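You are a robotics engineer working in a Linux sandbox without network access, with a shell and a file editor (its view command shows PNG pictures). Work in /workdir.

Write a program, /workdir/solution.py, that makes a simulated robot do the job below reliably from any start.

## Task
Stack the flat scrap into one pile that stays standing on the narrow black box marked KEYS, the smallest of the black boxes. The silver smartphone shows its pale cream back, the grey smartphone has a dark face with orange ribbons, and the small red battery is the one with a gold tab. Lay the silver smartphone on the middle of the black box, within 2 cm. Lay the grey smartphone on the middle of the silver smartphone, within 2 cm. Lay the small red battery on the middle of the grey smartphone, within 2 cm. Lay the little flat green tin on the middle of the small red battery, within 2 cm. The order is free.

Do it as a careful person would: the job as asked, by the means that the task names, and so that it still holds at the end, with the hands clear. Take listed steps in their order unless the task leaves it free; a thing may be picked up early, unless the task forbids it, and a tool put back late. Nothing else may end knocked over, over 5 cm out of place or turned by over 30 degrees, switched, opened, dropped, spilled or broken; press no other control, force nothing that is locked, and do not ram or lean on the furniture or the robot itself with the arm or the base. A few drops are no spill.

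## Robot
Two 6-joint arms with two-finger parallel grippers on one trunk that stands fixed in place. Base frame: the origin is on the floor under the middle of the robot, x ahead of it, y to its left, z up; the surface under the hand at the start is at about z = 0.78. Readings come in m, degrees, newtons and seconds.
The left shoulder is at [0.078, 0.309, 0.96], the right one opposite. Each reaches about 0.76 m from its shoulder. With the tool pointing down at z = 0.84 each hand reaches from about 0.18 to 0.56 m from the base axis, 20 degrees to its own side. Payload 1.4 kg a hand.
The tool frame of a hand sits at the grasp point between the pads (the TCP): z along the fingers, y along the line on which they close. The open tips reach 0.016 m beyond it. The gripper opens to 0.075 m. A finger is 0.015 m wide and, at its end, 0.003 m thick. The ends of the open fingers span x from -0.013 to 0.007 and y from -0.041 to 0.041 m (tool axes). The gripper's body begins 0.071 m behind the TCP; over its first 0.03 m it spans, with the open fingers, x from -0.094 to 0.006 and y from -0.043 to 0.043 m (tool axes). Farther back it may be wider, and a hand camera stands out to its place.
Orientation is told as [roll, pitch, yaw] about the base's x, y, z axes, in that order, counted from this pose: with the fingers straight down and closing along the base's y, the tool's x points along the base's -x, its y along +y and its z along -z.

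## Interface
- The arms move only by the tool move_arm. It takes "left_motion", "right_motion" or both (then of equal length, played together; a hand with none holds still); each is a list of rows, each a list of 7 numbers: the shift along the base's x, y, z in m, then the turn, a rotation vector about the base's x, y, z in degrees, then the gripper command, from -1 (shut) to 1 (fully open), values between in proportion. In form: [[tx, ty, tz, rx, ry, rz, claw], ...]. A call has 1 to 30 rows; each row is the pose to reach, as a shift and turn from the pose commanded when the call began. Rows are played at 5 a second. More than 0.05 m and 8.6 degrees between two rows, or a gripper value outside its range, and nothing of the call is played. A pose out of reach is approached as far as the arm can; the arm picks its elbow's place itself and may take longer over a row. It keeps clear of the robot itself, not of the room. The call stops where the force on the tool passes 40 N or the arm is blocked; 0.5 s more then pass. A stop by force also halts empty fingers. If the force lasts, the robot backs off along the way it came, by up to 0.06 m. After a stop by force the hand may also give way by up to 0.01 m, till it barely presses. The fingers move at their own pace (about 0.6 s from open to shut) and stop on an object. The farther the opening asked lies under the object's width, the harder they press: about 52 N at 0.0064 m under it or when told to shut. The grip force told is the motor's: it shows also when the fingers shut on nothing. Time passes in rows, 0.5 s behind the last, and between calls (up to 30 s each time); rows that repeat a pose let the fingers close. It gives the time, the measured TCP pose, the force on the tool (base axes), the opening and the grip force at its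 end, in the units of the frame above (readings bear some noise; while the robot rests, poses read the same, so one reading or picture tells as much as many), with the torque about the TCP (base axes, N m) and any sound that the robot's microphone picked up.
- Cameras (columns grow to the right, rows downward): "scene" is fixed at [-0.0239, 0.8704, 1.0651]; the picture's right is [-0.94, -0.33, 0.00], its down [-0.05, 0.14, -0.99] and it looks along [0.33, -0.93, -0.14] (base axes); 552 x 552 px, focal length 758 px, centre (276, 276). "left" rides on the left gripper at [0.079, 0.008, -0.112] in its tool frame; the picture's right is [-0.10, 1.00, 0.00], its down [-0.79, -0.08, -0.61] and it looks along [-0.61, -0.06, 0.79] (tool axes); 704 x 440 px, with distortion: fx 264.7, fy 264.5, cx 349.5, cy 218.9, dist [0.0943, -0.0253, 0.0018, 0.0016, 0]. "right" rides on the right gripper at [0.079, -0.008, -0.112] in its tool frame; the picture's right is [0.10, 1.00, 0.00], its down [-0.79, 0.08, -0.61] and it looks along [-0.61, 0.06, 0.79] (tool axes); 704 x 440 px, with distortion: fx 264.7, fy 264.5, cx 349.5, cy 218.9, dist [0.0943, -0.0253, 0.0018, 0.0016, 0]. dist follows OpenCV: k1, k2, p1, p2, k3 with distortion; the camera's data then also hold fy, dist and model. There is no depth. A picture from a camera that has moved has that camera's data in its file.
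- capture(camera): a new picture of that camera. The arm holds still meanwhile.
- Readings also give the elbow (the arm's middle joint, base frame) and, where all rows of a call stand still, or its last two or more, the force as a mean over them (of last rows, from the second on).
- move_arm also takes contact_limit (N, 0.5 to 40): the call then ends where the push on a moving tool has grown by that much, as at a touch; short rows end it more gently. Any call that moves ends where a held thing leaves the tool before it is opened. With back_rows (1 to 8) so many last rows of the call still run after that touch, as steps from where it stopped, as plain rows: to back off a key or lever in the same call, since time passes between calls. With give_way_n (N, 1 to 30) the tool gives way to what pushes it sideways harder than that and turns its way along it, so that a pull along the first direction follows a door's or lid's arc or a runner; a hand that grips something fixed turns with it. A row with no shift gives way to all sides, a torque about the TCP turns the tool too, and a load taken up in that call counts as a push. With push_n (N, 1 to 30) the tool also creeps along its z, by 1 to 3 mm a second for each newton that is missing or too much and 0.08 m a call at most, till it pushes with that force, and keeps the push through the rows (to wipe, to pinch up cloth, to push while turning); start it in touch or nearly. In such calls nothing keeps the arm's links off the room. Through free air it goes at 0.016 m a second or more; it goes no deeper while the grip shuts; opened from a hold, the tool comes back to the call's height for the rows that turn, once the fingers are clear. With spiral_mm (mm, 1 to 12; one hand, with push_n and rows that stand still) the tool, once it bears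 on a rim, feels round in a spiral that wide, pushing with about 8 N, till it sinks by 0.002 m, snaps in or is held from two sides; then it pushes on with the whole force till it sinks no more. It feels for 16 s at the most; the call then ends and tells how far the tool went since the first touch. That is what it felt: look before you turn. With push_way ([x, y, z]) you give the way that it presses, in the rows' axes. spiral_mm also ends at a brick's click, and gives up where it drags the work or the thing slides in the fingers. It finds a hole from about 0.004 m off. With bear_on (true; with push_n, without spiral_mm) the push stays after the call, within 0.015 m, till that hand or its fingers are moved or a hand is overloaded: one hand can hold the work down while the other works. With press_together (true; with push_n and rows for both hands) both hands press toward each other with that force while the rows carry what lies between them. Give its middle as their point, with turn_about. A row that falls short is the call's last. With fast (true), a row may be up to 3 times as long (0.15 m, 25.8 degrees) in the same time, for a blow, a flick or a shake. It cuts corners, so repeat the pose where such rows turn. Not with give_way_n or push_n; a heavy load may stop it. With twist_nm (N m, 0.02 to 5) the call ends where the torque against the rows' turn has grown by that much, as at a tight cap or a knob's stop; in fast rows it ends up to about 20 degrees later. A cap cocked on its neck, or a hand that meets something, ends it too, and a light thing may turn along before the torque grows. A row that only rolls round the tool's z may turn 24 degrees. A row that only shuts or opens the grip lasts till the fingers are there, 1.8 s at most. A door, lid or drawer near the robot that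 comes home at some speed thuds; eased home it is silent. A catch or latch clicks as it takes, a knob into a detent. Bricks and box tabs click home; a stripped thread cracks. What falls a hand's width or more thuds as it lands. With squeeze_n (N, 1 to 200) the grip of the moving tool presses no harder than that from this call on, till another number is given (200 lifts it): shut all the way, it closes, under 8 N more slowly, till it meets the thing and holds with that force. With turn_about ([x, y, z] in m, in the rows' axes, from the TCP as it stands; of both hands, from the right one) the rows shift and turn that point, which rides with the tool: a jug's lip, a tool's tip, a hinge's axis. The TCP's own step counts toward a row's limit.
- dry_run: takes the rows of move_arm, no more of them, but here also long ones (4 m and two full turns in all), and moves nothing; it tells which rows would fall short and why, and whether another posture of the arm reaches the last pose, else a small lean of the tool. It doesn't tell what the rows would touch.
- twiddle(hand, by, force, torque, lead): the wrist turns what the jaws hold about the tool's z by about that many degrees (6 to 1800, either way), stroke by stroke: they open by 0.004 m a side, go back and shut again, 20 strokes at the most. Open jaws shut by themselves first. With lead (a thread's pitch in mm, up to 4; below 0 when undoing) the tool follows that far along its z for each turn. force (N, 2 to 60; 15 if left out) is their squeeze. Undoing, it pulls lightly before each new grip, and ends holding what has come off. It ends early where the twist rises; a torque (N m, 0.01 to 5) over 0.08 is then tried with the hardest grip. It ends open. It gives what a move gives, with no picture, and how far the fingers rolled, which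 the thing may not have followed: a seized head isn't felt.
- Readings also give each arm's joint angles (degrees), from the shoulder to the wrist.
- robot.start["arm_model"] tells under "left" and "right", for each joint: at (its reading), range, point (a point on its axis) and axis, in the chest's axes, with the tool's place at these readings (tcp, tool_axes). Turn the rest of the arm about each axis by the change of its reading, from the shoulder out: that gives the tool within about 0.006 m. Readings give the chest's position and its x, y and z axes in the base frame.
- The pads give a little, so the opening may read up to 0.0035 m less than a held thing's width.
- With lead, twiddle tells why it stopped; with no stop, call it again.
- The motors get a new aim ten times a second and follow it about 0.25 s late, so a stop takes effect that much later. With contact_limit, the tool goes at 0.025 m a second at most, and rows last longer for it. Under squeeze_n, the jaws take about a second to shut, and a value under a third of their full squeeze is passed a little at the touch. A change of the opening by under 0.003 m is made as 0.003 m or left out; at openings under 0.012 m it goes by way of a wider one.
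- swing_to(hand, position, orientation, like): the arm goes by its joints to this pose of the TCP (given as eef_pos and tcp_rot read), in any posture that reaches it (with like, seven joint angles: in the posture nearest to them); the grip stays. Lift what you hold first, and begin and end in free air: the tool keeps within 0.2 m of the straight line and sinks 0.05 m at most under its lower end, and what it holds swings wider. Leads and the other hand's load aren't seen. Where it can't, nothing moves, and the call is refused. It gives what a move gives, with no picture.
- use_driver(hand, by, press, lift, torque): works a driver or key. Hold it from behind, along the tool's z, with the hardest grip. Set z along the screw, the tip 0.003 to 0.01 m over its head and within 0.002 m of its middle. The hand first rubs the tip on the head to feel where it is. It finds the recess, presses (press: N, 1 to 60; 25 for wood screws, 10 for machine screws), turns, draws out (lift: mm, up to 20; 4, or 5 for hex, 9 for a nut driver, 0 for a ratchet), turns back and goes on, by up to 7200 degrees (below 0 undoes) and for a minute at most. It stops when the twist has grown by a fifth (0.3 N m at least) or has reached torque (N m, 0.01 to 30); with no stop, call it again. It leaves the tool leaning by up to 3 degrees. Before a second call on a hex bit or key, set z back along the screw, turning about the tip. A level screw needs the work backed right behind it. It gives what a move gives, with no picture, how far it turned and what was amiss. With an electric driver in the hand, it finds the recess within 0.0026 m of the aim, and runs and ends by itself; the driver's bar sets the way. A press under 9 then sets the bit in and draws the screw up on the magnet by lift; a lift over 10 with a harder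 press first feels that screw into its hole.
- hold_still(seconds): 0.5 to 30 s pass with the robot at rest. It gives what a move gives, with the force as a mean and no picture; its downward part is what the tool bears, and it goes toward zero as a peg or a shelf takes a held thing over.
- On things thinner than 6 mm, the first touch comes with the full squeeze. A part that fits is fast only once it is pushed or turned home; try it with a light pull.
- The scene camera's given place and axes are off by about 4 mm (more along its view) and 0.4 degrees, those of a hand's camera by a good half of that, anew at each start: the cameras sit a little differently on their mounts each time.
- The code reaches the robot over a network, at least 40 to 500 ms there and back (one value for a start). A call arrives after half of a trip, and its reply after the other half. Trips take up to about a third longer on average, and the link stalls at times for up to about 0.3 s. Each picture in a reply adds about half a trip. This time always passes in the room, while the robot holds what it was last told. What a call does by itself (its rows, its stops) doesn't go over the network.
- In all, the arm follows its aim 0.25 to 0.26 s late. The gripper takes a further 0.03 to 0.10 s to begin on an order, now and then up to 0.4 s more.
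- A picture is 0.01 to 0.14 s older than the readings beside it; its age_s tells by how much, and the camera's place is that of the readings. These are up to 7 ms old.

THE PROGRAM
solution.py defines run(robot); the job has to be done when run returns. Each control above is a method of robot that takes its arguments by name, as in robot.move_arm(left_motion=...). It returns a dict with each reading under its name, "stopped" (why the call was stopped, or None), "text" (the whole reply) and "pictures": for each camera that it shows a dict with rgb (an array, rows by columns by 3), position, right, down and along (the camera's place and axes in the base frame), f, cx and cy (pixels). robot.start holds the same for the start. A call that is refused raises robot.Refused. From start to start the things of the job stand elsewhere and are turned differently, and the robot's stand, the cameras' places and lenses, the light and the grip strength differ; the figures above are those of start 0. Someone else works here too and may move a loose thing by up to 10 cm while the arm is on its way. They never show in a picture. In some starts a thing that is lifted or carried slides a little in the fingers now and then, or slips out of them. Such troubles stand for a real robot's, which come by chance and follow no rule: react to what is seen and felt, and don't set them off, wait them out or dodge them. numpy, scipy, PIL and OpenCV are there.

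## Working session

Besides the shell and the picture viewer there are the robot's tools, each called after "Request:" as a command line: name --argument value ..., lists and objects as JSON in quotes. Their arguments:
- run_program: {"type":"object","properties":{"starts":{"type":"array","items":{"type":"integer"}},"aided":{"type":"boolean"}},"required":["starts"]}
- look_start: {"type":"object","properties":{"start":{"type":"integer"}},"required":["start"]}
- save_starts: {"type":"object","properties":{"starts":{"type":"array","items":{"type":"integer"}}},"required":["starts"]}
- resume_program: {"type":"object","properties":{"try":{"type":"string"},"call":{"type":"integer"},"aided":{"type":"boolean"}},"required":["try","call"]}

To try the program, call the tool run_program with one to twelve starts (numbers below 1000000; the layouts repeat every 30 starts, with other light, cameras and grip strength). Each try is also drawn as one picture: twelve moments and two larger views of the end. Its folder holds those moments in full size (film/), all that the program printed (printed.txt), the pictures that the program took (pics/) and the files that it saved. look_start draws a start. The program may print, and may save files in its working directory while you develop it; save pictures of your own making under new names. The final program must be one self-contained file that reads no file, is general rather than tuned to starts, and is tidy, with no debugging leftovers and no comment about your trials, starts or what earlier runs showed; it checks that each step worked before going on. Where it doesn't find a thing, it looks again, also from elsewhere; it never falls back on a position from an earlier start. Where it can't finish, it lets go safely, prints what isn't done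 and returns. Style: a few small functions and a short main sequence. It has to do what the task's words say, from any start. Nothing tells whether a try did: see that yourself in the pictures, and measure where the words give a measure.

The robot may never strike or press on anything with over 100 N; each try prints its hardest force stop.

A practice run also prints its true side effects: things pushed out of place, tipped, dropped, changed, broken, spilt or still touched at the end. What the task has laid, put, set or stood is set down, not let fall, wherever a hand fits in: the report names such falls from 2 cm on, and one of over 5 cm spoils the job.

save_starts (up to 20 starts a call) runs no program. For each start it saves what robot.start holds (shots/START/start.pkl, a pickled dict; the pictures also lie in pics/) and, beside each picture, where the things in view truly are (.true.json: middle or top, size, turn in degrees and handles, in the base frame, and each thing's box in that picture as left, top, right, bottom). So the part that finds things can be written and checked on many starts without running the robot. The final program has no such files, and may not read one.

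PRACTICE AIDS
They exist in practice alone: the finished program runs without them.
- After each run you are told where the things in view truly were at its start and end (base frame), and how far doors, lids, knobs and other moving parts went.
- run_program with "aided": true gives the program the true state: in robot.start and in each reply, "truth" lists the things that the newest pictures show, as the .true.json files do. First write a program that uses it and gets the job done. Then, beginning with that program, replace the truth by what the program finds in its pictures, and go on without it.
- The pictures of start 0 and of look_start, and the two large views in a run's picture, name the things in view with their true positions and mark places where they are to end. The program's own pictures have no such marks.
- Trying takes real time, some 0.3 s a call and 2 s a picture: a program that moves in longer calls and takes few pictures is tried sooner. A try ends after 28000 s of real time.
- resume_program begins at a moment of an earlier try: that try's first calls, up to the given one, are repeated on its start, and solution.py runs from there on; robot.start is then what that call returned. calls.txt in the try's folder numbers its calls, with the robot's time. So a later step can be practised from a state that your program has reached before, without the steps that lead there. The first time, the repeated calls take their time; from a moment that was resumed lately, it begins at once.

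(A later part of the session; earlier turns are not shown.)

```bash
cd /workdir; cat > summ.py <<'E'
import pickle,json,glob,numpy as np
for s in range(30):
    st=pickle.load(open(f'shots/{s}/start.pkl','rb'))
    th={}
    for c in ['right','left','scene']:
        for t in json.load(open(f'shots/{s}/pics/000_{c}.true.json'))['things']:
            k=(t['name'],tuple(t['centre']))
            th.setdefault(k,[t,''])[1]+=c[0]
    print('START',s,st['left_eef_pos'],st['right_eef_pos'],st['chest position'],st['chest axes'][0],st['pictures']['scene']['position'],st['pictures']['right']['f'])
    for k,(t,c) in sorted(th.items()):
        if t['name'] in('old smartphone','spares box','small scrap battery','solder wick tin','phone display'):
            print('   ',t['name'],t['centre'],t['size'],t['yaw'],t['tilt'],t['foot_top_z'],c)
    print('    other:',[(t['name'],t['centre'][:2]) for k,(t,c) in th.items() if t['name'] not in('old smartphone','spares box','small scrap battery','solder wick tin','phone display') and t['centre'][0]<0.56])
E
python3 summ.py
```

```text
START 0 [0.2761, 0.4414, 0.9876] [0.333, -0.2074, 0.9606] [0.0001, -0.0001, 0.9599] [1.0, -0.0002, 0.0] [-0.0239  0.8704  1.0651] 264.7
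    old smartphone [0.32, -0.17, 0.783] [0.09, 0.05, 0.007] -90.0 0 [0.78, 0.787] rls
    old smartphone [0.424, 0.093, 0.784] [0.094, 0.052, 0.008] -90.0 0 [0.78, 0.788] rls
    phone display [0.32, -0.168, 0.795] [0.085, 0.049, 0.017] -93.0 0 [0.787, 0.804] rls
    small scrap battery [0.417, -0.003, 0.782] [0.044, 0.024, 0.005] -90.0 0 [0.78, 0.785] rls
    solder wick tin [0.46, -0.043, 0.783] [0.029, 0.021, 0.006] 133.0 0 [0.78, 0.786] rls
    spares box [0.29, -0.064, 0.79] [0.056, 0.024, 0.02] -162.0 0 [0.78, 0.8] rls
    other: [('iron cord', [0.552, -0.302]), ('charging socket', [0.555, 0.045]), ('charging socket', [0.545, 0.226])]
START 1 [0.2645, 0.4572, 0.9593] [0.3109, -0.119, 0.9984] [0.0, 0.0001, 0.96] [1.0, -0.0002, 0.0] [ 0.9642 -0.9128  1.1521] 264.7
    old smartphone [0.42, -0.17, 0.783] [0.09, 0.05, 0.007] -90.0 0 [0.78, 0.787] rls
    old smartphone [0.48, 0.202, 0.784] [0.094, 0.052, 0.008] -90.0 0 [0.78, 0.788] rls
    phone display [0.42, -0.168, 0.795] [0.085, 0.049, 0.017] -93.0 0 [0.787, 0.804] rls
    small scrap battery [0.587, 0.125, 0.782] [0.044, 0.024, 0.005] -90.0 0 [0.78, 0.785] rls
    solder wick tin [0.544, -0.195, 0.783] [0.029, 0.021, 0.006] -166.0 0 [0.78, 0.786] rls
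    spares box [0.462, -0.022, 0.79] [0.056, 0.024, 0.02] -178.0 0 [0.78, 0.8] rls
    other: []
START 2 [0.274, 0.4447, 0.9587] [0.3291, -0.216, 0.9605] [-0.0001, -0.0, 0.9602] [1.0, -0.0002, 0.0] [0.646  0.8456 1.2344] 264.7
    old smartphone [0.42, -0.17, 0.783] [0.09, 0.05, 0.007] -90.0 0 [0.78, 0.787] rls
    old smartphone [0.469, 0.078, 0.784] [0.094, 0.052, 0.008] -90.0 0 [0.78, 0.788] rls
    phone display [0.42, -0.168, 0.795] [0.085, 0.049, 0.017] -93.0 0 [0.787, 0.804] rls
    small scrap battery [0.565, 0.13, 0.782] [0.044, 0.024, 0.005] -90.0 0 [0.78, 0.785] rls
    solder wick tin [0.509, -0.191, 0.783] [0.029, 0.021, 0.006] -22.0 0 [0.78, 0.786] rls
    spares box [0.422, -0.051, 0.79] [0.056, 0.024, 0.02] -42.0 0 [0.78, 0.8] rls
    other: []
START 3 [0.2672, 0.0505, 0.9953] [0.3182, -0.2333, 1.0039] [-0.0001, 0.0001, 0.96] [1.0, -0.0002, 0.0] [ 0.9134 -0.1983  1.0907] 264.7
    old smartphone [0.32, -0.22, 0.783] [0.09, 0.05, 0.007] -90.0 0 [0.78, 0.787] rls
    old smartphone [0.347, 0.037, 0.784] [0.094, 0.052, 0.008] -90.0 0 [0.78, 0.788] rls
    phone display [0.32, -0.218, 0.795] [0.085, 0.049, 0.017] -93.0 0 [0.787, 0.804] rls
    small scrap battery [0.412, 0.007, 0.782] [0.044, 0.024, 0.005] -90.0 0 [0.78, 0.785] rls
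    solder wick tin [0.413, -0.068, 0.783] [0.029, 0.021, 0.006] 0.0 0 [0.78, 0.786] rls
    spares box [0.26, -0.185, 0.79] [0.056, 0.024, 0.02] -89.0 0 [0.78, 0.8] rls
    other: [('iron cord', [0.552, -0.352])]
START 4 [0.2761, 0.4477, 1.0124] [0.3007, -0.1446, 0.9603] [-0.0001, -0.0, 0.96] [1.0, -0.0002, 0.0] [ 0.8594 -0.5147  1.1841] 264.7
    old smartphone [0.42, -0.17, 0.783] [0.09, 0.05, 0.007] -90.0 0 [0.78, 0.787] rls
    old smartphone [0.489, 0.2, 0.784] [0.094, 0.052, 0.008] -90.0 0 [0.78, 0.788] rls
    phone display [0.42, -0.168, 0.795] [0.085, 0.049, 0.017] -93.0 0 [0.787, 0.804] rls
    small scrap battery [0.418, 0.041, 0.782] [0.044, 0.024, 0.005] -90.0 0 [0.78, 0.785] rls
    solder wick tin [0.496, -0.197, 0.783] [0.029, 0.021, 0.006] 144.0 0 [0.78, 0.786] rls
    spares box [0.411, -0.059, 0.79] [0.056, 0.024, 0.02] 29.0 0 [0.78, 0.8] rls
    other: []
START 5 [0.2824, 0.4353, 0.9585] [0.2757, -0.1876, 1.0206] [0.0001, -0.0002, 0.96] [1.0, -0.0002, 0.0] [ 0.9145 -0.4871  1.1009] 264.7
    old smartphone [0.37, -0.22, 0.783] [0.09, 0.05, 0.007] -90.0 0 [0.78, 0.787] rls
    old smartphone [0.429, 0.175, 0.784] [0.094, 0.052, 0.008] -90.0 0 [0.78, 0.788] rls
    phone display [0.37, -0.218, 0.795] [0.085, 0.049, 0.017] -93.0 0 [0.787, 0.804] rls
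    small scrap battery [0.472, 0.021, 0.782] [0.044, 0.024, 0.005] -90.0 0 [0.78, 0.785] rls
    solder wick tin [0.437, -0.169, 0.783] [0.029, 0.021, 0.006] 145.0 0 [0.78, 0.786] rls
    spares box [0.495, -0.107, 0.79] [0.056, 0.024, 0.02] -35.0 0 [0.78, 0.8] rls
    other: []
START 6 [0.3514, 0.1794, 0.9605] [0.3216, -0.0913, 0.9609] [0.0, -0.0001, 0.9599] [1.0, -0.0002, 0.0] [ 0.8918 -0.3834  1.0864] 264.7
    old smartphone [0.32, -0.12, 0.783] [0.09, 0.05, 0.007] -90.0 0 [0.78, 0.787] rls
    old smartphone [0.339, 0.236, 0.784] [0.094, 0.052, 0.008] -90.0 0 [0.78, 0.788] rls
    phone display [0.32, -0.118, 0.795] [0.085, 0.049, 0.017] -93.0 0 [0.787, 0.804] rls
    small scrap battery [0.321, 0.153, 0.782] [0.044, 0.024, 0.005] -90.0 0 [0.78, 0.785] rls
    solder wick tin [0.479, -0.106, 0.783] [0.029, 0.021, 0.006] 10.0 0 [0.78, 0.786] rls
    spares box [0.405, -0.077, 0.79] [0.056, 0.024, 0.02] 7.0 0 [0.78, 0.8] rls
    other: [('charging socket', [0.545, 0.276]), ('charging socket', [0.555, 0.095]), ('iron cord', [0.552, -0.252])]
START 7 [0.3544, 0.1733, 0.9611] [0.3073, -0.1229, 0.9602] [0.0001, 0.0001, 0.9598] [1.0, -0.0002, 0.0] [ 0.8298 -0.5465  1.0681] 264.7
    old smartphone [0.42, -0.17, 0.783] [0.09, 0.05, 0.007] -90.0 0 [0.78, 0.787] rls
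    old smartphone [0.439, 0.188, 0.784] [0.094, 0.052, 0.008] -90.0 0 [0.78, 0.788] rls
    phone display [0.42, -0.168, 0.795] [0.085, 0.049, 0.017] -93.0 0 [0.787, 0.804] rls
    small scrap battery [0.448, 0.052, 0.782] [0.044, 0.024, 0.005] -90.0 0 [0.78, 0.785] rls
    solder wick tin [0.56, -0.053, 0.783] [0.029, 0.021, 0.006] -11.0 0 [0.78, 0.786] rls
    spares box [0.409, -0.063, 0.79] [0.056, 0.024, 0.02] 76.0 0 [0.78, 0.8] rls
    other: []
START 8 [0.2802, 0.4422, 0.9598] [0.3494, -0.1816, 0.9604] [0.0001, -0.0, 0.9601] [1.0, -0.0002, 0.0] [ 0.239  -0.6692  1.1615] 264.7
    old smartphone [0.37, -0.17, 0.783] [0.09, 0.05, 0.007] -90.0 0 [0.78, 0.787] rls
    old smartphone [0.524, 0.101, 0.784] [0.094, 0.052, 0.008] -90.0 0 [0.78, 0.788] rls
    phone display [0.37, -0.168, 0.795] [0.085, 0.049, 0.017] -93.0 0 [0.787, 0.804] rls
    small scrap battery [0.505, 0.008, 0.782] [0.044, 0.024, 0.005] -90.0 0 [0.78, 0.785] rls
    solder wick tin [0.46, -0.125, 0.783] [0.029, 0.021, 0.006] 114.0 0 [0.78, 0.786] rls
    spares box [0.354, -0.054, 0.79] [0.056, 0.024, 0.02] -140.0 0 [0.78, 0.8] rls
    other: []
START 9 [0.2528, 0.478, 0.9594] [0.2521, -0.1025, 1.0233] [0.0001, 0.0001, 0.9601] [1.0, -0.0002, 0.0] [0.6303 0.8986 1.0861] 264.7
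    old smartphone [0.37, -0.12, 0.783] [0.09, 0.05, 0.007] -90.0 0 [0.78, 0.787] rls
    old smartphone [0.48, 0.217, 0.784] [0.094, 0.052, 0.008] -90.0 0 [0.78, 0.788] rls
    phone display [0.37, -0.118, 0.795] [0.085, 0.049, 0.017] -93.0 0 [0.787, 0.804] rls
    small scrap battery [0.495, 0.123, 0.782] [0.044, 0.024, 0.005] -90.0 0 [0.78, 0.785] rls
    solder wick tin [0.465, -0.106, 0.783] [0.029, 0.021, 0.006] -16.0 0 [0.78, 0.786] rls
    spares box [0.37, 0.028, 0.79] [0.056, 0.024, 0.02] 61.0 0 [0.78, 0.8] rls
    other: []
START 10 [0.2756, 0.4411, 0.9582] [0.2804, -0.1808, 1.0175] [-0.0, 0.0002, 0.9599] [1.0, -0.0002, 0.0] [ 0.4005 -0.664   1.1948] 264.7
    old smartphone [0.37, -0.17, 0.783] [0.09, 0.05, 0.007] -90.0 0 [0.78, 0.787] rls
    old smartphone [0.413, 0.103, 0.784] [0.094, 0.052, 0.008] -90.0 0 [0.78, 0.788] rls
    phone display [0.37, -0.168, 0.795] [0.085, 0.049, 0.017] -93.0 0 [0.787, 0.804] rls
    small scrap battery [0.362, 0.068, 0.782] [0.044, 0.024, 0.005] -90.0 0 [0.78, 0.785] rls
    solder wick tin [0.495, -0.129, 0.783] [0.029, 0.021, 0.006] -170.0 0 [0.78, 0.786] rls
    spares box [0.341, -0.065, 0.79] [0.056, 0.024, 0.02] 83.0 0 [0.78, 0.8] rls
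    other: []
START 11 [0.3389, 0.2038, 0.9608] [0.3199, -0.0923, 0.9606] [0.0, -0.0, 0.9599] [1.0, 0.0, 0.0] [ 0.9359 -0.2654  1.1203] 264.7
    old smartphone [0.37, -0.12, 0.783] [0.09, 0.05, 0.007] -90.0 0 [0.78, 0.787] rls
    old smartphone [0.426, 0.225, 0.784] [0.094, 0.052, 0.008] -90.0 0 [0.78, 0.788] rls
    phone display [0.37, -0.118, 0.795] [0.085, 0.049, 0.017] -93.0 0 [0.787, 0.804] rls
    small scrap battery [0.506, 0.066, 0.782] [0.044, 0.024, 0.005] -90.0 0 [0.78, 0.785] rls
    solder wick tin [0.467, -0.023, 0.783] [0.029, 0.021, 0.006] -89.0 0 [0.78, 0.786] rls
    spares box [0.331, -0.028, 0.79] [0.056, 0.024, 0.02] -52.0 0 [0.78, 0.8] rls
    other: []
START 12 [0.2904, 0.4172, 0.9593] [0.3233, -0.2268, 0.9964] [-0.0, -0.0, 0.9599] [1.0, -0.0002, 0.0] [0.55   0.8789 1.0912] 264.7
    old smartphone [0.37, -0.22, 0.783] [0.09, 0.05, 0.007] -90.0 0 [0.78, 0.787] rls
    old smartphone [0.413, 0.11, 0.784] [0.094, 0.052, 0.008] -90.0 0 [0.78, 0.788] rls
    phone display [0.37, -0.218, 0.795] [0.085, 0.049, 0.017] -93.0 0 [0.787, 0.804] rls
    small scrap battery [0.53, -0.02, 0.782] [0.044, 0.024, 0.005] -90.0 0 [0.78, 0.785] rls
    solder wick tin [0.536, -0.205, 0.783] [0.029, 0.021, 0.006] 155.0 0 [0.78, 0.786] rls
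    spares box [0.449, -0.151, 0.79] [0.056, 0.024, 0.02] -162.0 0 [0.78, 0.8] rls
    other: []
START 13 [0.2498, 0.477, 0.9606] [0.3101, -0.1253, 0.9606] [-0.0, -0.0001, 0.9598] [1.0, -0.0002, 0.0] [ 0.8423 -0.8378  1.3506] 264.7
    old smartphone [0.42, -0.12, 0.783] [0.09, 0.05, 0.007] -90.0 0 [0.78, 0.787] rls
    old smartphone [0.572, 0.171, 0.784] [0.094, 0.052, 0.008] -90.0 0 [0.78, 0.788] rls
    phone display [0.42, -0.118, 0.795] [0.085, 0.049, 0.017] -93.0 0 [0.787, 0.804] rls
    small scrap battery [0.433, 0.078, 0.782] [0.044, 0.024, 0.005] -90.0 0 [0.78, 0.785] rls
    solder wick tin [0.552, 0.034, 0.783] [0.029, 0.021, 0.006] -70.0 0 [0.78, 0.786] rls
    spares box [0.398, 0.012, 0.79] [0.056, 0.024, 0.02] 170.0 0 [0.78, 0.8] rls
    other: []
START 14 [0.2795, 0.4395, 0.9593] [0.2968, -0.1499, 0.998] [0.0002, 0.0001, 0.9601] [1.0, -0.0002, 0.0] [ 0.7831 -0.5608  1.1866] 264.7
    old smartphone [0.32, -0.17, 0.783] [0.09, 0.05, 0.007] -90.0 0 [0.78, 0.787] rls
    old smartphone [0.434, 0.23, 0.784] [0.094, 0.052, 0.008] -90.0 0 [0.78, 0.788] rls
    phone display [0.32, -0.168, 0.795] [0.085, 0.049, 0.017] -93.0 0 [0.787, 0.804] rls
    small scrap battery [0.473, 0.016, 0.782] [0.044, 0.024, 0.005] -90.0 0 [0.78, 0.785] rls
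    solder wick tin [0.399, -0.254, 0.783] [0.029, 0.021, 0.006] -27.0 0 [0.78, 0.786] rls
    spares box [0.282, -0.038, 0.79] [0.056, 0.024, 0.02] -66.0 0 [0.78, 0.8] rls
    other: [('iron cord', [0.552, -0.302]), ('charging socket', [0.555, 0.045])]
START 15 [0.2586, 0.4684, 0.9591] [0.3098, -0.1242, 0.9998] [0.0002, -0.0001, 0.96] [1.0, -0.0002, 0.0] [-0.0534  0.8885  1.1379] 264.7
    old smartphone [0.32, -0.12, 0.783] [0.09, 0.05, 0.007] -90.0 0 [0.78, 0.787] rls
    old smartphone [0.344, 0.231, 0.784] [0.094, 0.052, 0.008] -90.0 0 [0.78, 0.788] rls
    phone display [0.32, -0.118, 0.795] [0.085, 0.049, 0.017] -93.0 0 [0.787, 0.804] rls
    small scrap battery [0.356, 0.083, 0.782] [0.044, 0.024, 0.005] -90.0 0 [0.78, 0.785] rls
    solder wick tin [0.436, -0.124, 0.783] [0.029, 0.021, 0.006] 71.0 0 [0.78, 0.786] rls
    spares box [0.354, -0.022, 0.79] [0.056, 0.024, 0.02] 46.0 0 [0.78, 0.8] rls
    other: [('iron cord', [0.552, -0.252])]
START 16 [0.2503, 0.4793, 0.9936] [0.3032, -0.138, 0.9604] [0.0, 0.0001, 0.9601] [1.0, -0.0002, 0.0] [ 0.7981 -0.5009  1.1601] 264.7
    old smartphone [0.37, -0.12, 0.783] [0.09, 0.05, 0.007] -90.0 0 [0.78, 0.787] rls
    old smartphone [0.425, 0.202, 0.784] [0.094, 0.052, 0.008] -90.0 0 [0.78, 0.788] rls
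    phone display [0.37, -0.118, 0.795] [0.085, 0.049, 0.017] -93.0 0 [0.787, 0.804] rls
    small scrap battery [0.46, 0.049, 0.782] [0.044, 0.024, 0.005] -90.0 0 [0.78, 0.785] rls
    solder wick tin [0.539, 0.02, 0.783] [0.029, 0.021, 0.006] -17.0 0 [0.78, 0.786] rls
    spares box [0.38, 0.014, 0.79] [0.056, 0.024, 0.02] 39.0 0 [0.78, 0.8] rls
    other: []
START 17 [0.2693, 0.4578, 0.9591] [0.2975, -0.1512, 1.004] [-0.0, 0.0, 0.9599] [1.0, -0.0002, 0.0] [ 0.5836 -0.6056  1.2681] 264.7
    old smartphone [0.42, -0.17, 0.783] [0.09, 0.05, 0.007] -90.0 0 [0.78, 0.787] rls
    old smartphone [0.496, 0.203, 0.784] [0.094, 0.052, 0.008] -90.0 0 [0.78, 0.788] rls
    phone display [0.42, -0.168, 0.795] [0.085, 0.049, 0.017] -93.0 0 [0.787, 0.804] rls
    small scrap battery [0.434, 0.036, 0.782] [0.044, 0.024, 0.005] -90.0 0 [0.78, 0.785] rls
    solder wick tin [0.539, -0.073, 0.783] [0.029, 0.021, 0.006] 27.0 0 [0.78, 0.786] rls
    spares box [0.369, -0.07, 0.79] [0.056, 0.024, 0.02] -34.0 0 [0.78, 0.8] rls
    other: []
START 18 [0.2748, 0.4491, 0.9581] [0.3529, -0.1753, 0.9604] [-0.0001, 0.0001, 0.9599] [1.0, -0.0002, 0.0] [ 0.9158 -0.499   1.1056] 264.7
    old smartphone [0.37, -0.17, 0.783] [0.09, 0.05, 0.007] -90.0 0 [0.78, 0.787] rls
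    old smartphone [0.526, 0.177, 0.784] [0.094, 0.052, 0.008] -90.0 0 [0.78, 0.788] rls
    phone display [0.37, -0.168, 0.795] [0.085, 0.049, 0.017] -93.0 0 [0.787, 0.804] rls
    small scrap battery [0.533, 0.089, 0.782] [0.044, 0.024, 0.005] -90.0 0 [0.78, 0.785] rls
    solder wick tin [0.52, -0.191, 0.783] [0.029, 0.021, 0.006] -127.0 0 [0.78, 0.786] rls
    spares box [0.408, -0.08, 0.79] [0.056, 0.024, 0.02] 166.0 0 [0.78, 0.8] rls
    other: []
START 19 [0.3083, 0.1302, 0.9604] [0.3208, -0.0899, 0.9607] [-0.0002, 0.0, 0.9599] [1.0, 0.0, 0.0] [ 0.871  -0.3641  1.0736] 264.7
    old smartphone [0.32, -0.12, 0.783] [0.09, 0.05, 0.007] -90.0 0 [0.78, 0.787] rls
    old smartphone [0.387, 0.186, 0.784] [0.094, 0.052, 0.008] -90.0 0 [0.78, 0.788] rls
    phone display [0.32, -0.118, 0.795] [0.085, 0.049, 0.017] -93.0 0 [0.787, 0.804] rls
    small scrap battery [0.438, 0.195, 0.782] [0.044, 0.024, 0.005] -90.0 0 [0.78, 0.785] rls
    solder wick tin [0.429, -0.107, 0.783] [0.029, 0.021, 0.006] 87.0 0 [0.78, 0.786] rls
    spares box [0.321, 0.021, 0.79] [0.056, 0.024, 0.02] 21.0 0 [0.78, 0.8] rls
    other: [('charging socket', [0.555, 0.095]), ('iron cord', [0.552, -0.252])]
START 20 [0.3, 0.3964, 0.9585] [0.2776, -0.2789, 1.0303] [0.0001, -0.0, 0.96] [1.0, -0.0002, 0.0] [ 0.7562 -0.6527  1.1649] 264.7
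    old smartphone [0.32, -0.22, 0.783] [0.09, 0.05, 0.007] -90.0 0 [0.78, 0.787] rls
    old smartphone [0.376, 0.078, 0.784] [0.094, 0.052, 0.008] -90.0 0 [0.78, 0.788] rls
    phone display [0.32, -0.218, 0.795] [0.085, 0.049, 0.017] -93.0 0 [0.787, 0.804] rls
    small scrap battery [0.455, -0.068, 0.782] [0.044, 0.024, 0.005] -90.0 0 [0.78, 0.785] rls
    solder wick tin [0.46, -0.284, 0.783] [0.029, 0.021, 0.006] 101.0 0 [0.78, 0.786] rls
    spares box [0.417, -0.128, 0.79] [0.056, 0.024, 0.02] -89.0 0 [0.78, 0.8] rls
    other: [('iron cord', [0.552, -0.352])]
START 21 [0.3129, 0.1139, 0.9609] [0.3385, -0.2031, 0.9604] [0.0, -0.0001, 0.96] [1.0, -0.0002, 0.0] [ 0.0359 -0.7458  1.1753] 264.7
    old smartphone [0.32, -0.17, 0.783] [0.09, 0.05, 0.007] -90.0 0 [0.78, 0.787] rls
    old smartphone [0.346, 0.168, 0.784] [0.094, 0.052, 0.008] -90.0 0 [0.78, 0.788] rls
    phone display [0.32, -0.168, 0.795] [0.085, 0.049, 0.017] -93.0 0 [0.787, 0.804] rls
    small scrap battery [0.318, 0.034, 0.782] [0.044, 0.024, 0.005] -90.0 0 [0.78, 0.785] rls
    solder wick tin [0.471, -0.24, 0.783] [0.029, 0.021, 0.006] -28.0 0 [0.78, 0.786] rls
    spares box [0.386, -0.055, 0.79] [0.056, 0.024, 0.02] 44.0 0 [0.78, 0.8] rls
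    other: [('iron cord', [0.552, -0.302]), ('charging socket', [0.555, 0.045]), ('charging socket', [0.545, 0.226])]
START 22 [0.2698, 0.4575, 0.9595] [0.3011, -0.1424, 0.9603] [0.0001, 0.0001, 0.9597] [1.0, -0.0002, 0.0] [ 0.7056 -0.9079  1.3556] 264.7
    old smartphone [0.37, -0.17, 0.783] [0.09, 0.05, 0.007] -90.0 0 [0.78, 0.787] rls
    old smartphone [0.483, 0.174, 0.784] [0.094, 0.052, 0.008] -90.0 0 [0.78, 0.788] rls
    phone display [0.37, -0.168, 0.795] [0.085, 0.049, 0.017] -93.0 0 [0.787, 0.804] rls
    small scrap battery [0.351, 0.039, 0.782] [0.044, 0.024, 0.005] -90.0 0 [0.78, 0.785] rls
    solder wick tin [0.466, -0.061, 0.783] [0.029, 0.021, 0.006] -82.0 0 [0.78, 0.786] rls
    spares box [0.353, -0.055, 0.79] [0.056, 0.024, 0.02] 61.0 0 [0.78, 0.8] rls
    other: []
START 23 [0.3447, 0.1942, 0.9606] [0.3071, -0.1265, 0.9924] [0.0, 0.0, 0.9601] [1.0, -0.0002, 0.0] [-0.142   1.0192  1.2148] 264.7
    old smartphone [0.37, -0.12, 0.783] [0.09, 0.05, 0.007] -90.0 0 [0.78, 0.787] rls
    old smartphone [0.431, 0.231, 0.784] [0.094, 0.052, 0.008] -90.0 0 [0.78, 0.788] rls
    phone display [0.37, -0.118, 0.795] [0.085, 0.049, 0.017] -93.0 0 [0.787, 0.804] rls
    small scrap battery [0.498, 0.106, 0.782] [0.044, 0.024, 0.005] -90.0 0 [0.78, 0.785] rls
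    solder wick tin [0.392, -0.005, 0.783] [0.029, 0.021, 0.006] 119.0 0 [0.78, 0.786] rls
    spares box [0.323, -0.029, 0.79] [0.056, 0.024, 0.02] 58.0 0 [0.78, 0.8] rls
    other: []
START 24 [0.3075, 0.1262, 0.9607] [0.3398, -0.1987, 0.9601] [-0.0001, -0.0, 0.9601] [1.0, -0.0002, 0.0] [0.2987 0.7148 1.0797] 264.7
    old smartphone [0.32, -0.17, 0.783] [0.09, 0.05, 0.007] -90.0 0 [0.78, 0.787] rls
    old smartphone [0.382, 0.125, 0.784] [0.094, 0.052, 0.008] -90.0 0 [0.78, 0.788] rls
    phone display [0.32, -0.168, 0.795] [0.085, 0.049, 0.017] -93.0 0 [0.787, 0.804] rls
    small scrap battery [0.456, 0.128, 0.782] [0.044, 0.024, 0.005] -90.0 0 [0.78, 0.785] rls
    solder wick tin [0.425, -0.14, 0.783] [0.029, 0.021, 0.006] 28.0 0 [0.78, 0.786] rls
    spares box [0.283, -0.069, 0.79] [0.056, 0.024, 0.02] -141.0 0 [0.78, 0.8] rls
    other: [('iron cord', [0.552, -0.302]), ('charging socket', [0.545, 0.226]), ('charging socket', [0.555, 0.045])]
START 25 [0.304, 0.1335, 0.9605] [0.2636, -0.0621, 0.9606] [-0.0002, 0.0001, 0.9601] [1.0, -0.0002, 0.0] [ 0.868  -0.405   1.2392] 264.7
    old smartphone [0.37, -0.12, 0.783] [0.09, 0.05, 0.007] -90.0 0 [0.78, 0.787] rls
    old smartphone [0.392, 0.151, 0.784] [0.094, 0.052, 0.008] -90.0 0 [0.78, 0.788] rls
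    phone display [0.37, -0.118, 0.795] [0.085, 0.049, 0.017] -93.0 0 [0.787, 0.804] rls
    small scrap battery [0.517, 0.193, 0.782] [0.044, 0.024, 0.005] -90.0 0 [0.78, 0.785] rls
    solder wick tin [0.515, 0.016, 0.783] [0.029, 0.021, 0.006] -21.0 0 [0.78, 0.786] rls
    spares box [0.412, -0.026, 0.79] [0.056, 0.024, 0.02] 122.0 0 [0.78, 0.8] rls
    other: []
START 26 [0.2954, 0.1545, 1.0042] [0.3116, -0.1183, 0.9608] [0.0001, 0.0001, 0.9601] [1.0, -0.0002, 0.0] [ 0.575  -0.6538  1.226 ] 264.7
    old smartphone [0.37, -0.12, 0.783] [0.09, 0.05, 0.007] -90.0 0 [0.78, 0.787] rls
    old smartphone [0.407, 0.117, 0.784] [0.094, 0.052, 0.008] -90.0 0 [0.78, 0.788] rls
    phone display [0.37, -0.118, 0.795] [0.085, 0.049, 0.017] -93.0 0 [0.787, 0.804] rls
    small scrap battery [0.482, 0.169, 0.782] [0.044, 0.024, 0.005] -90.0 0 [0.78, 0.785] rls
    solder wick tin [0.503, -0.148, 0.783] [0.029, 0.021, 0.006] -131.0 0 [0.78, 0.786] rls
    spares box [0.313, -0.062, 0.79] [0.056, 0.024, 0.02] -86.0 0 [0.78, 0.8] rls
    other: []
START 27 [0.284, 0.4312, 0.9589] [0.3403, -0.1974, 0.9603] [0.0, 0.0001, 0.9601] [1.0, -0.0002, 0.0] [ 0.5776 -0.6384  1.1311] 264.7
    old smartphone [0.37, -0.17, 0.783] [0.09, 0.05, 0.007] -90.0 0 [0.78, 0.787] rls
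    old smartphone [0.493, 0.093, 0.784] [0.094, 0.052, 0.008] -90.0 0 [0.78, 0.788] rls
    phone display [0.37, -0.168, 0.795] [0.085, 0.049, 0.017] -93.0 0 [0.787, 0.804] rls
    small scrap battery [0.435, -0.007, 0.782] [0.044, 0.024, 0.005] -90.0 0 [0.78, 0.785] rls
    solder wick tin [0.413, -0.06, 0.783] [0.029, 0.021, 0.006] 4.0 0 [0.78, 0.786] rls
    spares box [0.312, -0.157, 0.79] [0.056, 0.024, 0.02] 81.0 0 [0.78, 0.8] rls
    other: []
START 28 [0.2686, 0.4528, 0.9785] [0.349, -0.1823, 0.9603] [0.0002, 0.0001, 0.9599] [1.0, -0.0002, 0.0] [ 0.9112 -0.4786  1.1923] 264.7
    old smartphone [0.42, -0.17, 0.783] [0.09, 0.05, 0.007] -90.0 0 [0.78, 0.787] rls
    old smartphone [0.511, 0.197, 0.784] [0.094, 0.052, 0.008] -90.0 0 [0.78, 0.788] rls
    phone display [0.42, -0.168, 0.795] [0.085, 0.049, 0.017] -93.0 0 [0.787, 0.804] rls
    small scrap battery [0.442, 0.103, 0.782] [0.044, 0.024, 0.005] -90.0 0 [0.78, 0.785] rls
    solder wick tin [0.482, -0.21, 0.783] [0.029, 0.021, 0.006] 54.0 0 [0.78, 0.786] rls
    spares box [0.422, -0.018, 0.79] [0.056, 0.024, 0.02] -143.0 0 [0.78, 0.8] rls
    other: []
START 29 [0.2732, 0.4498, 0.9598] [0.3417, -0.1967, 0.9605] [0.0001, 0.0001, 0.96] [1.0, -0.0002, 0.0] [ 0.6903 -0.9374  1.2922] 264.7
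    old smartphone [0.37, -0.17, 0.783] [0.09, 0.05, 0.007] -90.0 0 [0.78, 0.787] rls
    old smartphone [0.388, 0.182, 0.784] [0.094, 0.052, 0.008] -90.0 0 [0.78, 0.788] rls
    phone display [0.37, -0.168, 0.795] [0.085, 0.049, 0.017] -93.0 0 [0.787, 0.804] rls
    small scrap battery [0.399, 0.049, 0.782] [0.044, 0.024, 0.005] -90.0 0 [0.78, 0.785] rls
    solder wick tin [0.485, -0.146, 0.783] [0.029, 0.021, 0.006] 67.0 0 [0.78, 0.786] rls
    spares box [0.369, -0.049, 0.79] [0.056, 0.024, 0.02] 161.0 0 [0.78, 0.8] rls
    other: []
```

```bash
cd /workdir; mkdir -p viz; cat > crop.py <<'E'
import pickle,json,glob,numpy as np,cv2,sys
def montage(ims,n):
    while len(ims)%n: ims.append(np.zeros_like(ims[0]))
    return np.vstack([np.hstack(ims[i:i+n]) for i in range(0,len(ims),n)])
if __name__=='__main__':
  for name in ['phone display','spares box']:
    ims=[]
    for s in range(30):
        st=pickle.load(open(f'shots/{s}/start.pkl','rb'))
        for c in ['scene']:
            for t in json.load(open(f'shots/{s}/pics/000_{c}.true.json'))['things']:
                if t['name']==name:
                    l,tp,r,b=t['box']; cx,cy=(l+r)//2,(tp+b)//2
                    im=cv2.getRectSubPix(st['pictures'][c]['rgb'],(100,70),(cx,cy))
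                    im=cv2.resize(im,None,fx=3,fy=3,interpolation=cv2.INTER_CUBIC)
                    cv2.putText(im,str(s),(3,15),0,.5,(255,255,0))
                    ims.append(im)
    cv2.imwrite(f'viz/{name.split()[1]}.png',montage(ims,5)[...,::-1])
  ims=[pickle.load(open(f'shots/{s}/start.pkl','rb'))['pictures']['right']['rgb'] for s in [0,1,3,5,9,12]]
  cv2.imwrite('viz/r.png',montage(ims,2)[...,::-1])
  ims=[pickle.load(open(f'shots/{s}/start.pkl','rb'))['pictures']['scene']['rgb'] for s in [1,2,3,5,8,13]]
  cv2.imwrite('viz/s.png',montage(ims,3)[...,::-1])
E
python3 crop.py
```

```text
(no output)
```

View /workdir/viz/display.png

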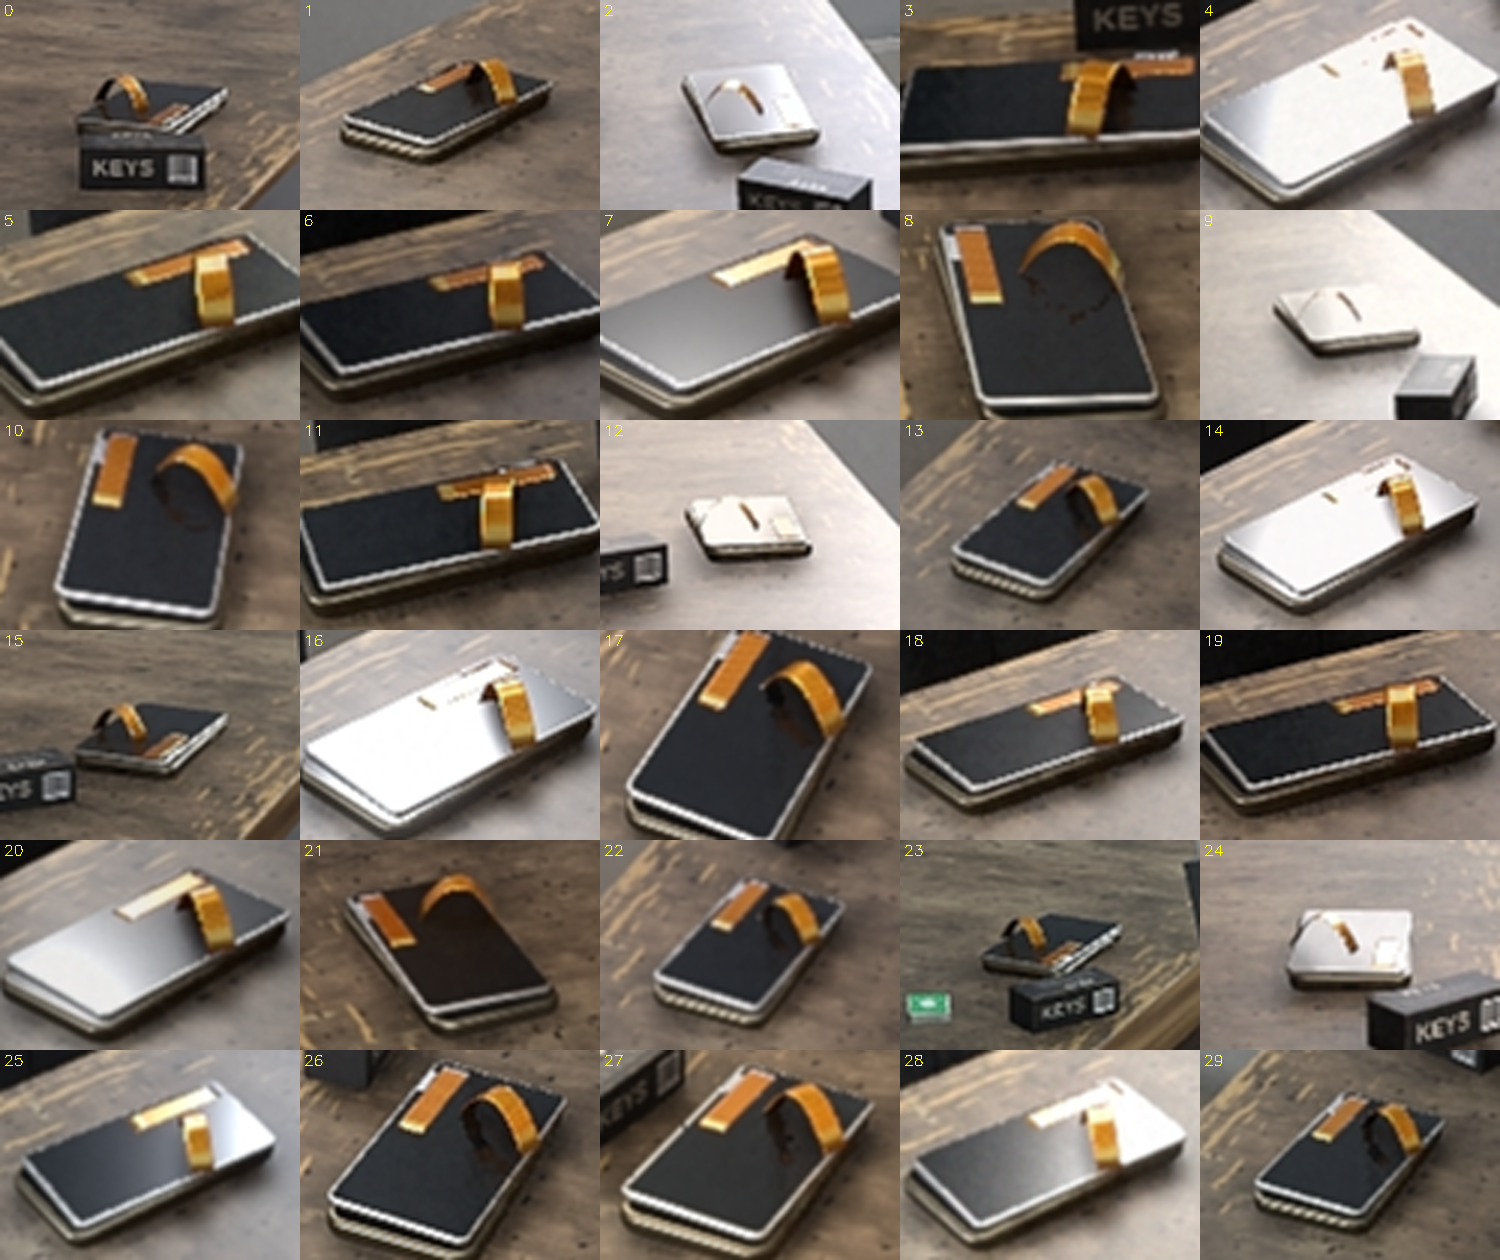

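View /workdir/viz/r.png

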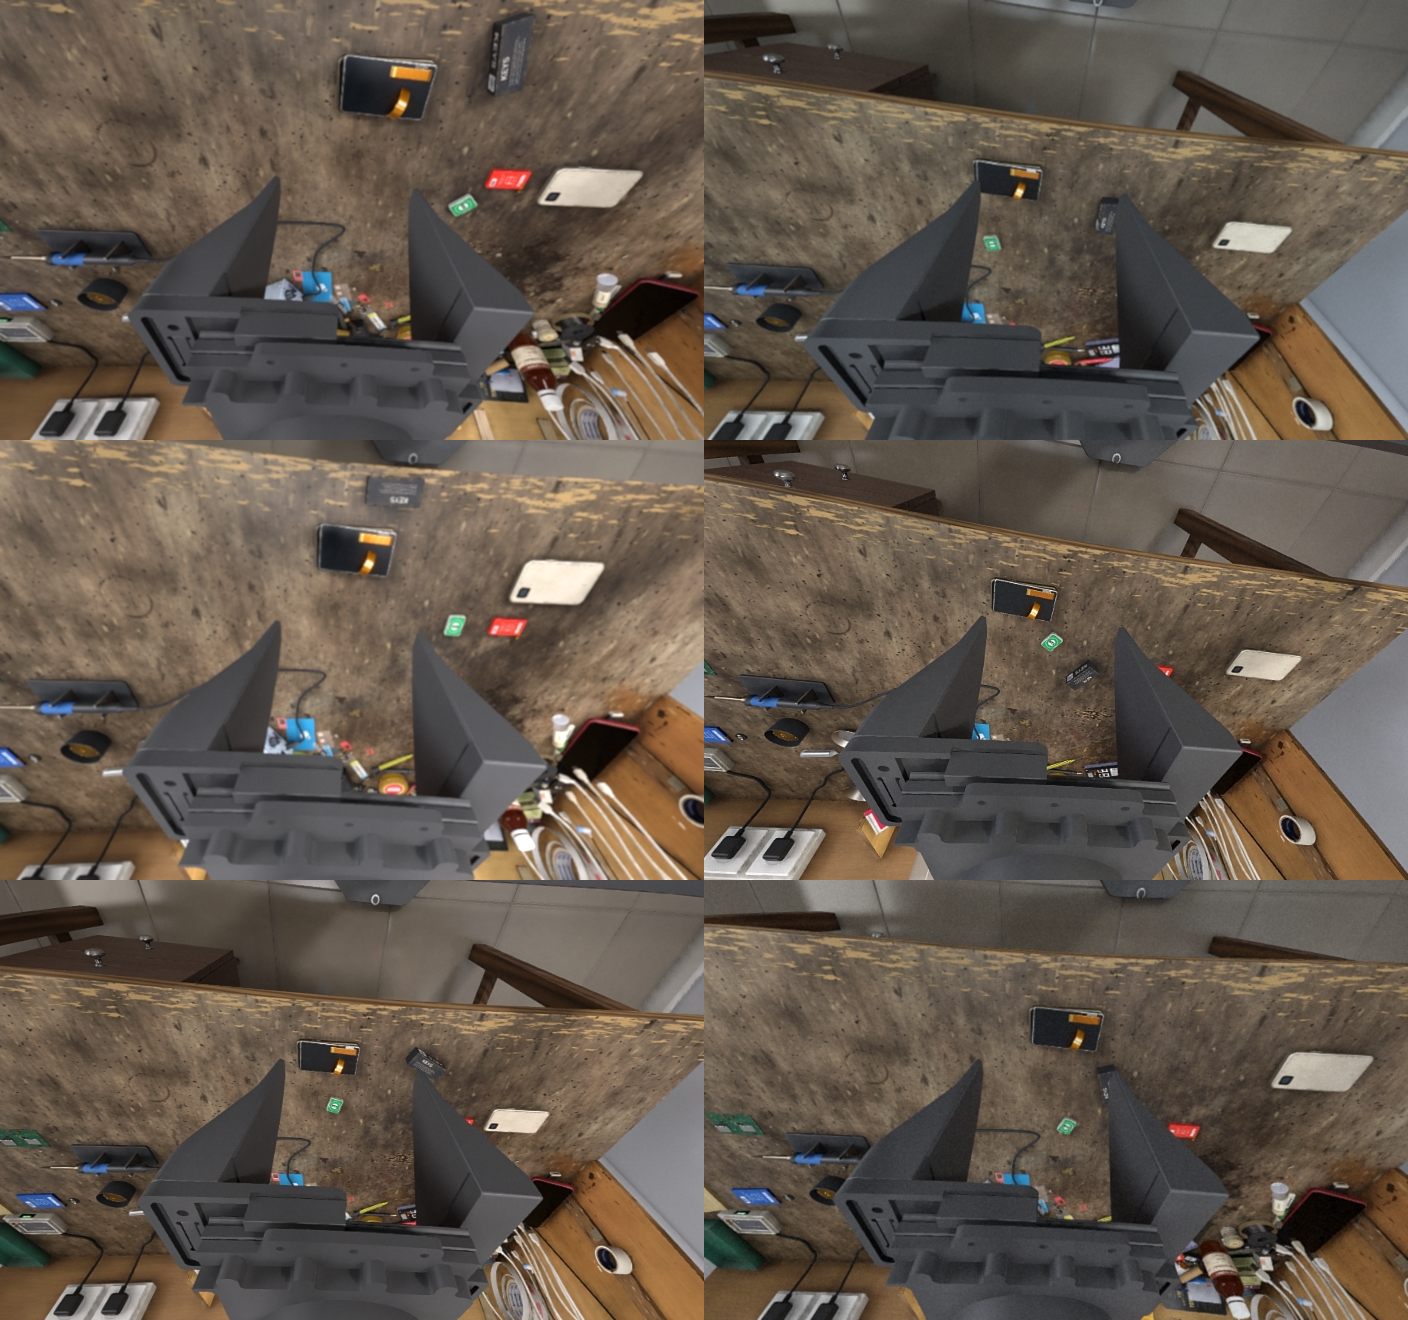

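View /workdir/viz/s.png

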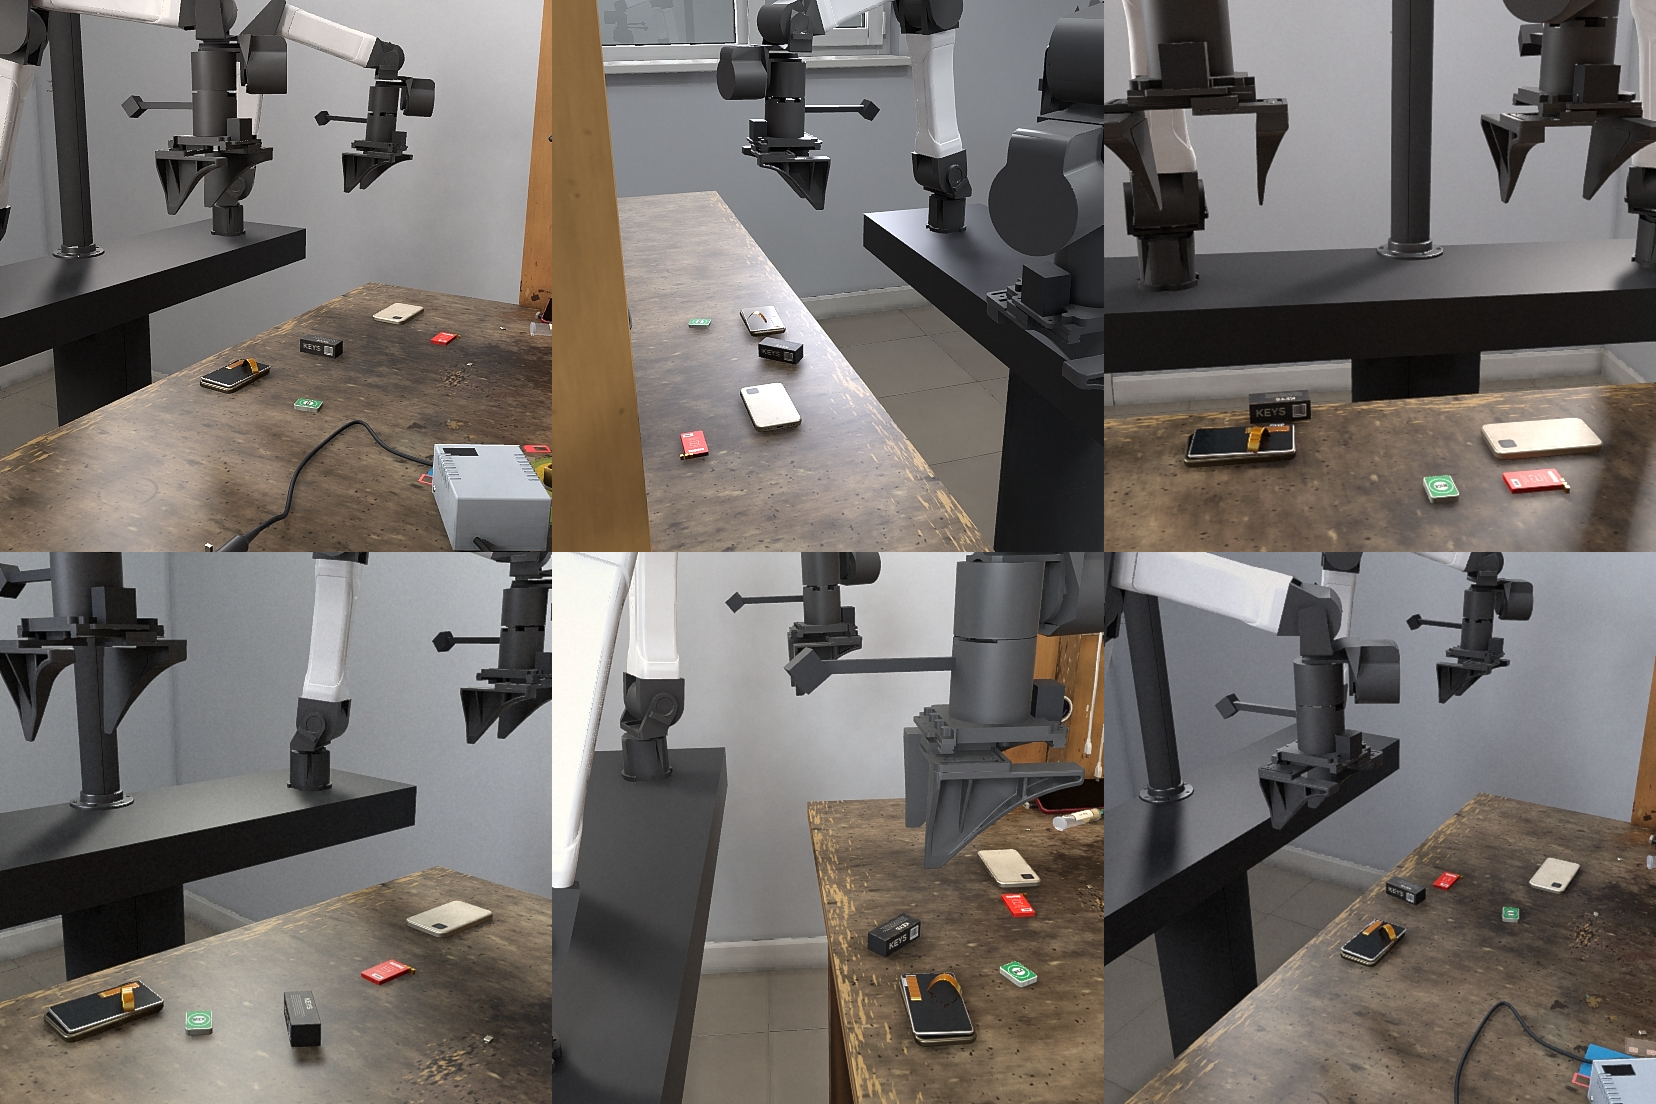

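```bash
cd /workdir; cat > solution.py <<'E'
import numpy as np, pickle, time
from scipy.spatial.transform import Rotation as Rot
DOWN=np.diag([-1.,1,-1])
LOG=[]
def pose(r,h):
    return np.array(r[h+'_eef_pos']), Rot.from_euler('xyz',r[h+'_tcp_rot'],degrees=True).as_matrix()@DOWN
def run(robot):
    st={'r':robot.start}
    def show(tag,r,h='right'):
        print(tag,r['clock'],r[h+'_eef_pos'],r[h+'_tcp_rot'],'F',r[h+'_wrist_force'],r[h+'_ft_torque'],r[h+'_opening'],r['stopped'],list(r.get('pictures',{})))
        LOG.append((tag,r))
    def go(h,p,yaw,pitch=0,claw=1,step=0.04,**kw):
        p0,R0=pose(st['r'],h)
        R=Rot.from_euler('z',yaw,degrees=True).as_matrix()@Rot.from_euler('y',pitch,degrees=True).as_matrix()@DOWN
        d=np.array(p)-p0; w=Rot.from_matrix(R@R0.T).as_rotvec(degrees=True)
        n=int(max(1,np.ceil(np.linalg.norm(d)/step),np.ceil(np.linalg.norm(w)/8)))
        rows=[[*(d*i/n),*(w*i/n),claw] for i in range(1,n+1)]
        st['r']=robot.move_arm(**{h+'_motion':rows},**kw)
        show('go %s %s %s'%(p,yaw,pitch),st['r'],h)
    def cap(c):
        r=robot.capture(camera=c); show('cap',r)
    print([a for a in dir(robot) if not a.startswith('_')])
    go('right',[0.36,-0.1,0.95],0)
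    print(st['r']['text']); print(st['r'].keys())
    cap('right')
    print(LOG[-1][1]['text']); print(LOG[-1][1].keys())
    d=robot.dry_run(right_motion=[[0.2,0.2,-0.1,0,0,0,1]]); print(d)
    d=robot.dry_run(right_motion=[[0.,0.0,-0.1,0,0,90,1]]); print(d)
    go('right',[0.32,-0.17,0.88],90); cap('right')
    go('right',[0.32,-0.17,0.84],90); cap('right')
    go('right',[0.32,-0.17,0.84],90); 
    go('right',[0.32,-0.17,0.84],90); 
    go('right',[0.32,-0.17,0.84],0); cap('right')
    go('right',[0.32,-0.17,0.84],-70); cap('right')
    go('right',[0.32,-0.17,0.88],0)
    go('right',[0.417,-0.003,0.88],90)
    go('right',[0.417,-0.003,0.83],90); cap('right')
    go('right',[0.417,-0.003,0.88],60)
    go('right',[0.42,-0.13,0.88],0)
    go('right',[0.42,-0.13,0.83],0); cap('right')
    for k in range(3):
        go('right',[0.42,-0.13,0.78],0,step=0.005,contact_limit=[3,6,10][k]); print(st['r']['text'].split('left_eef')[0]); cap('right')
        r=robot.hold_still(seconds=1); show('hold',r); st['r']=r
        go('right',[0.42,-0.13,0.83],0)
    cap('scene')
    pickle.dump(LOG,open('log.pkl','wb'))
E
```

```text
(no output)
```

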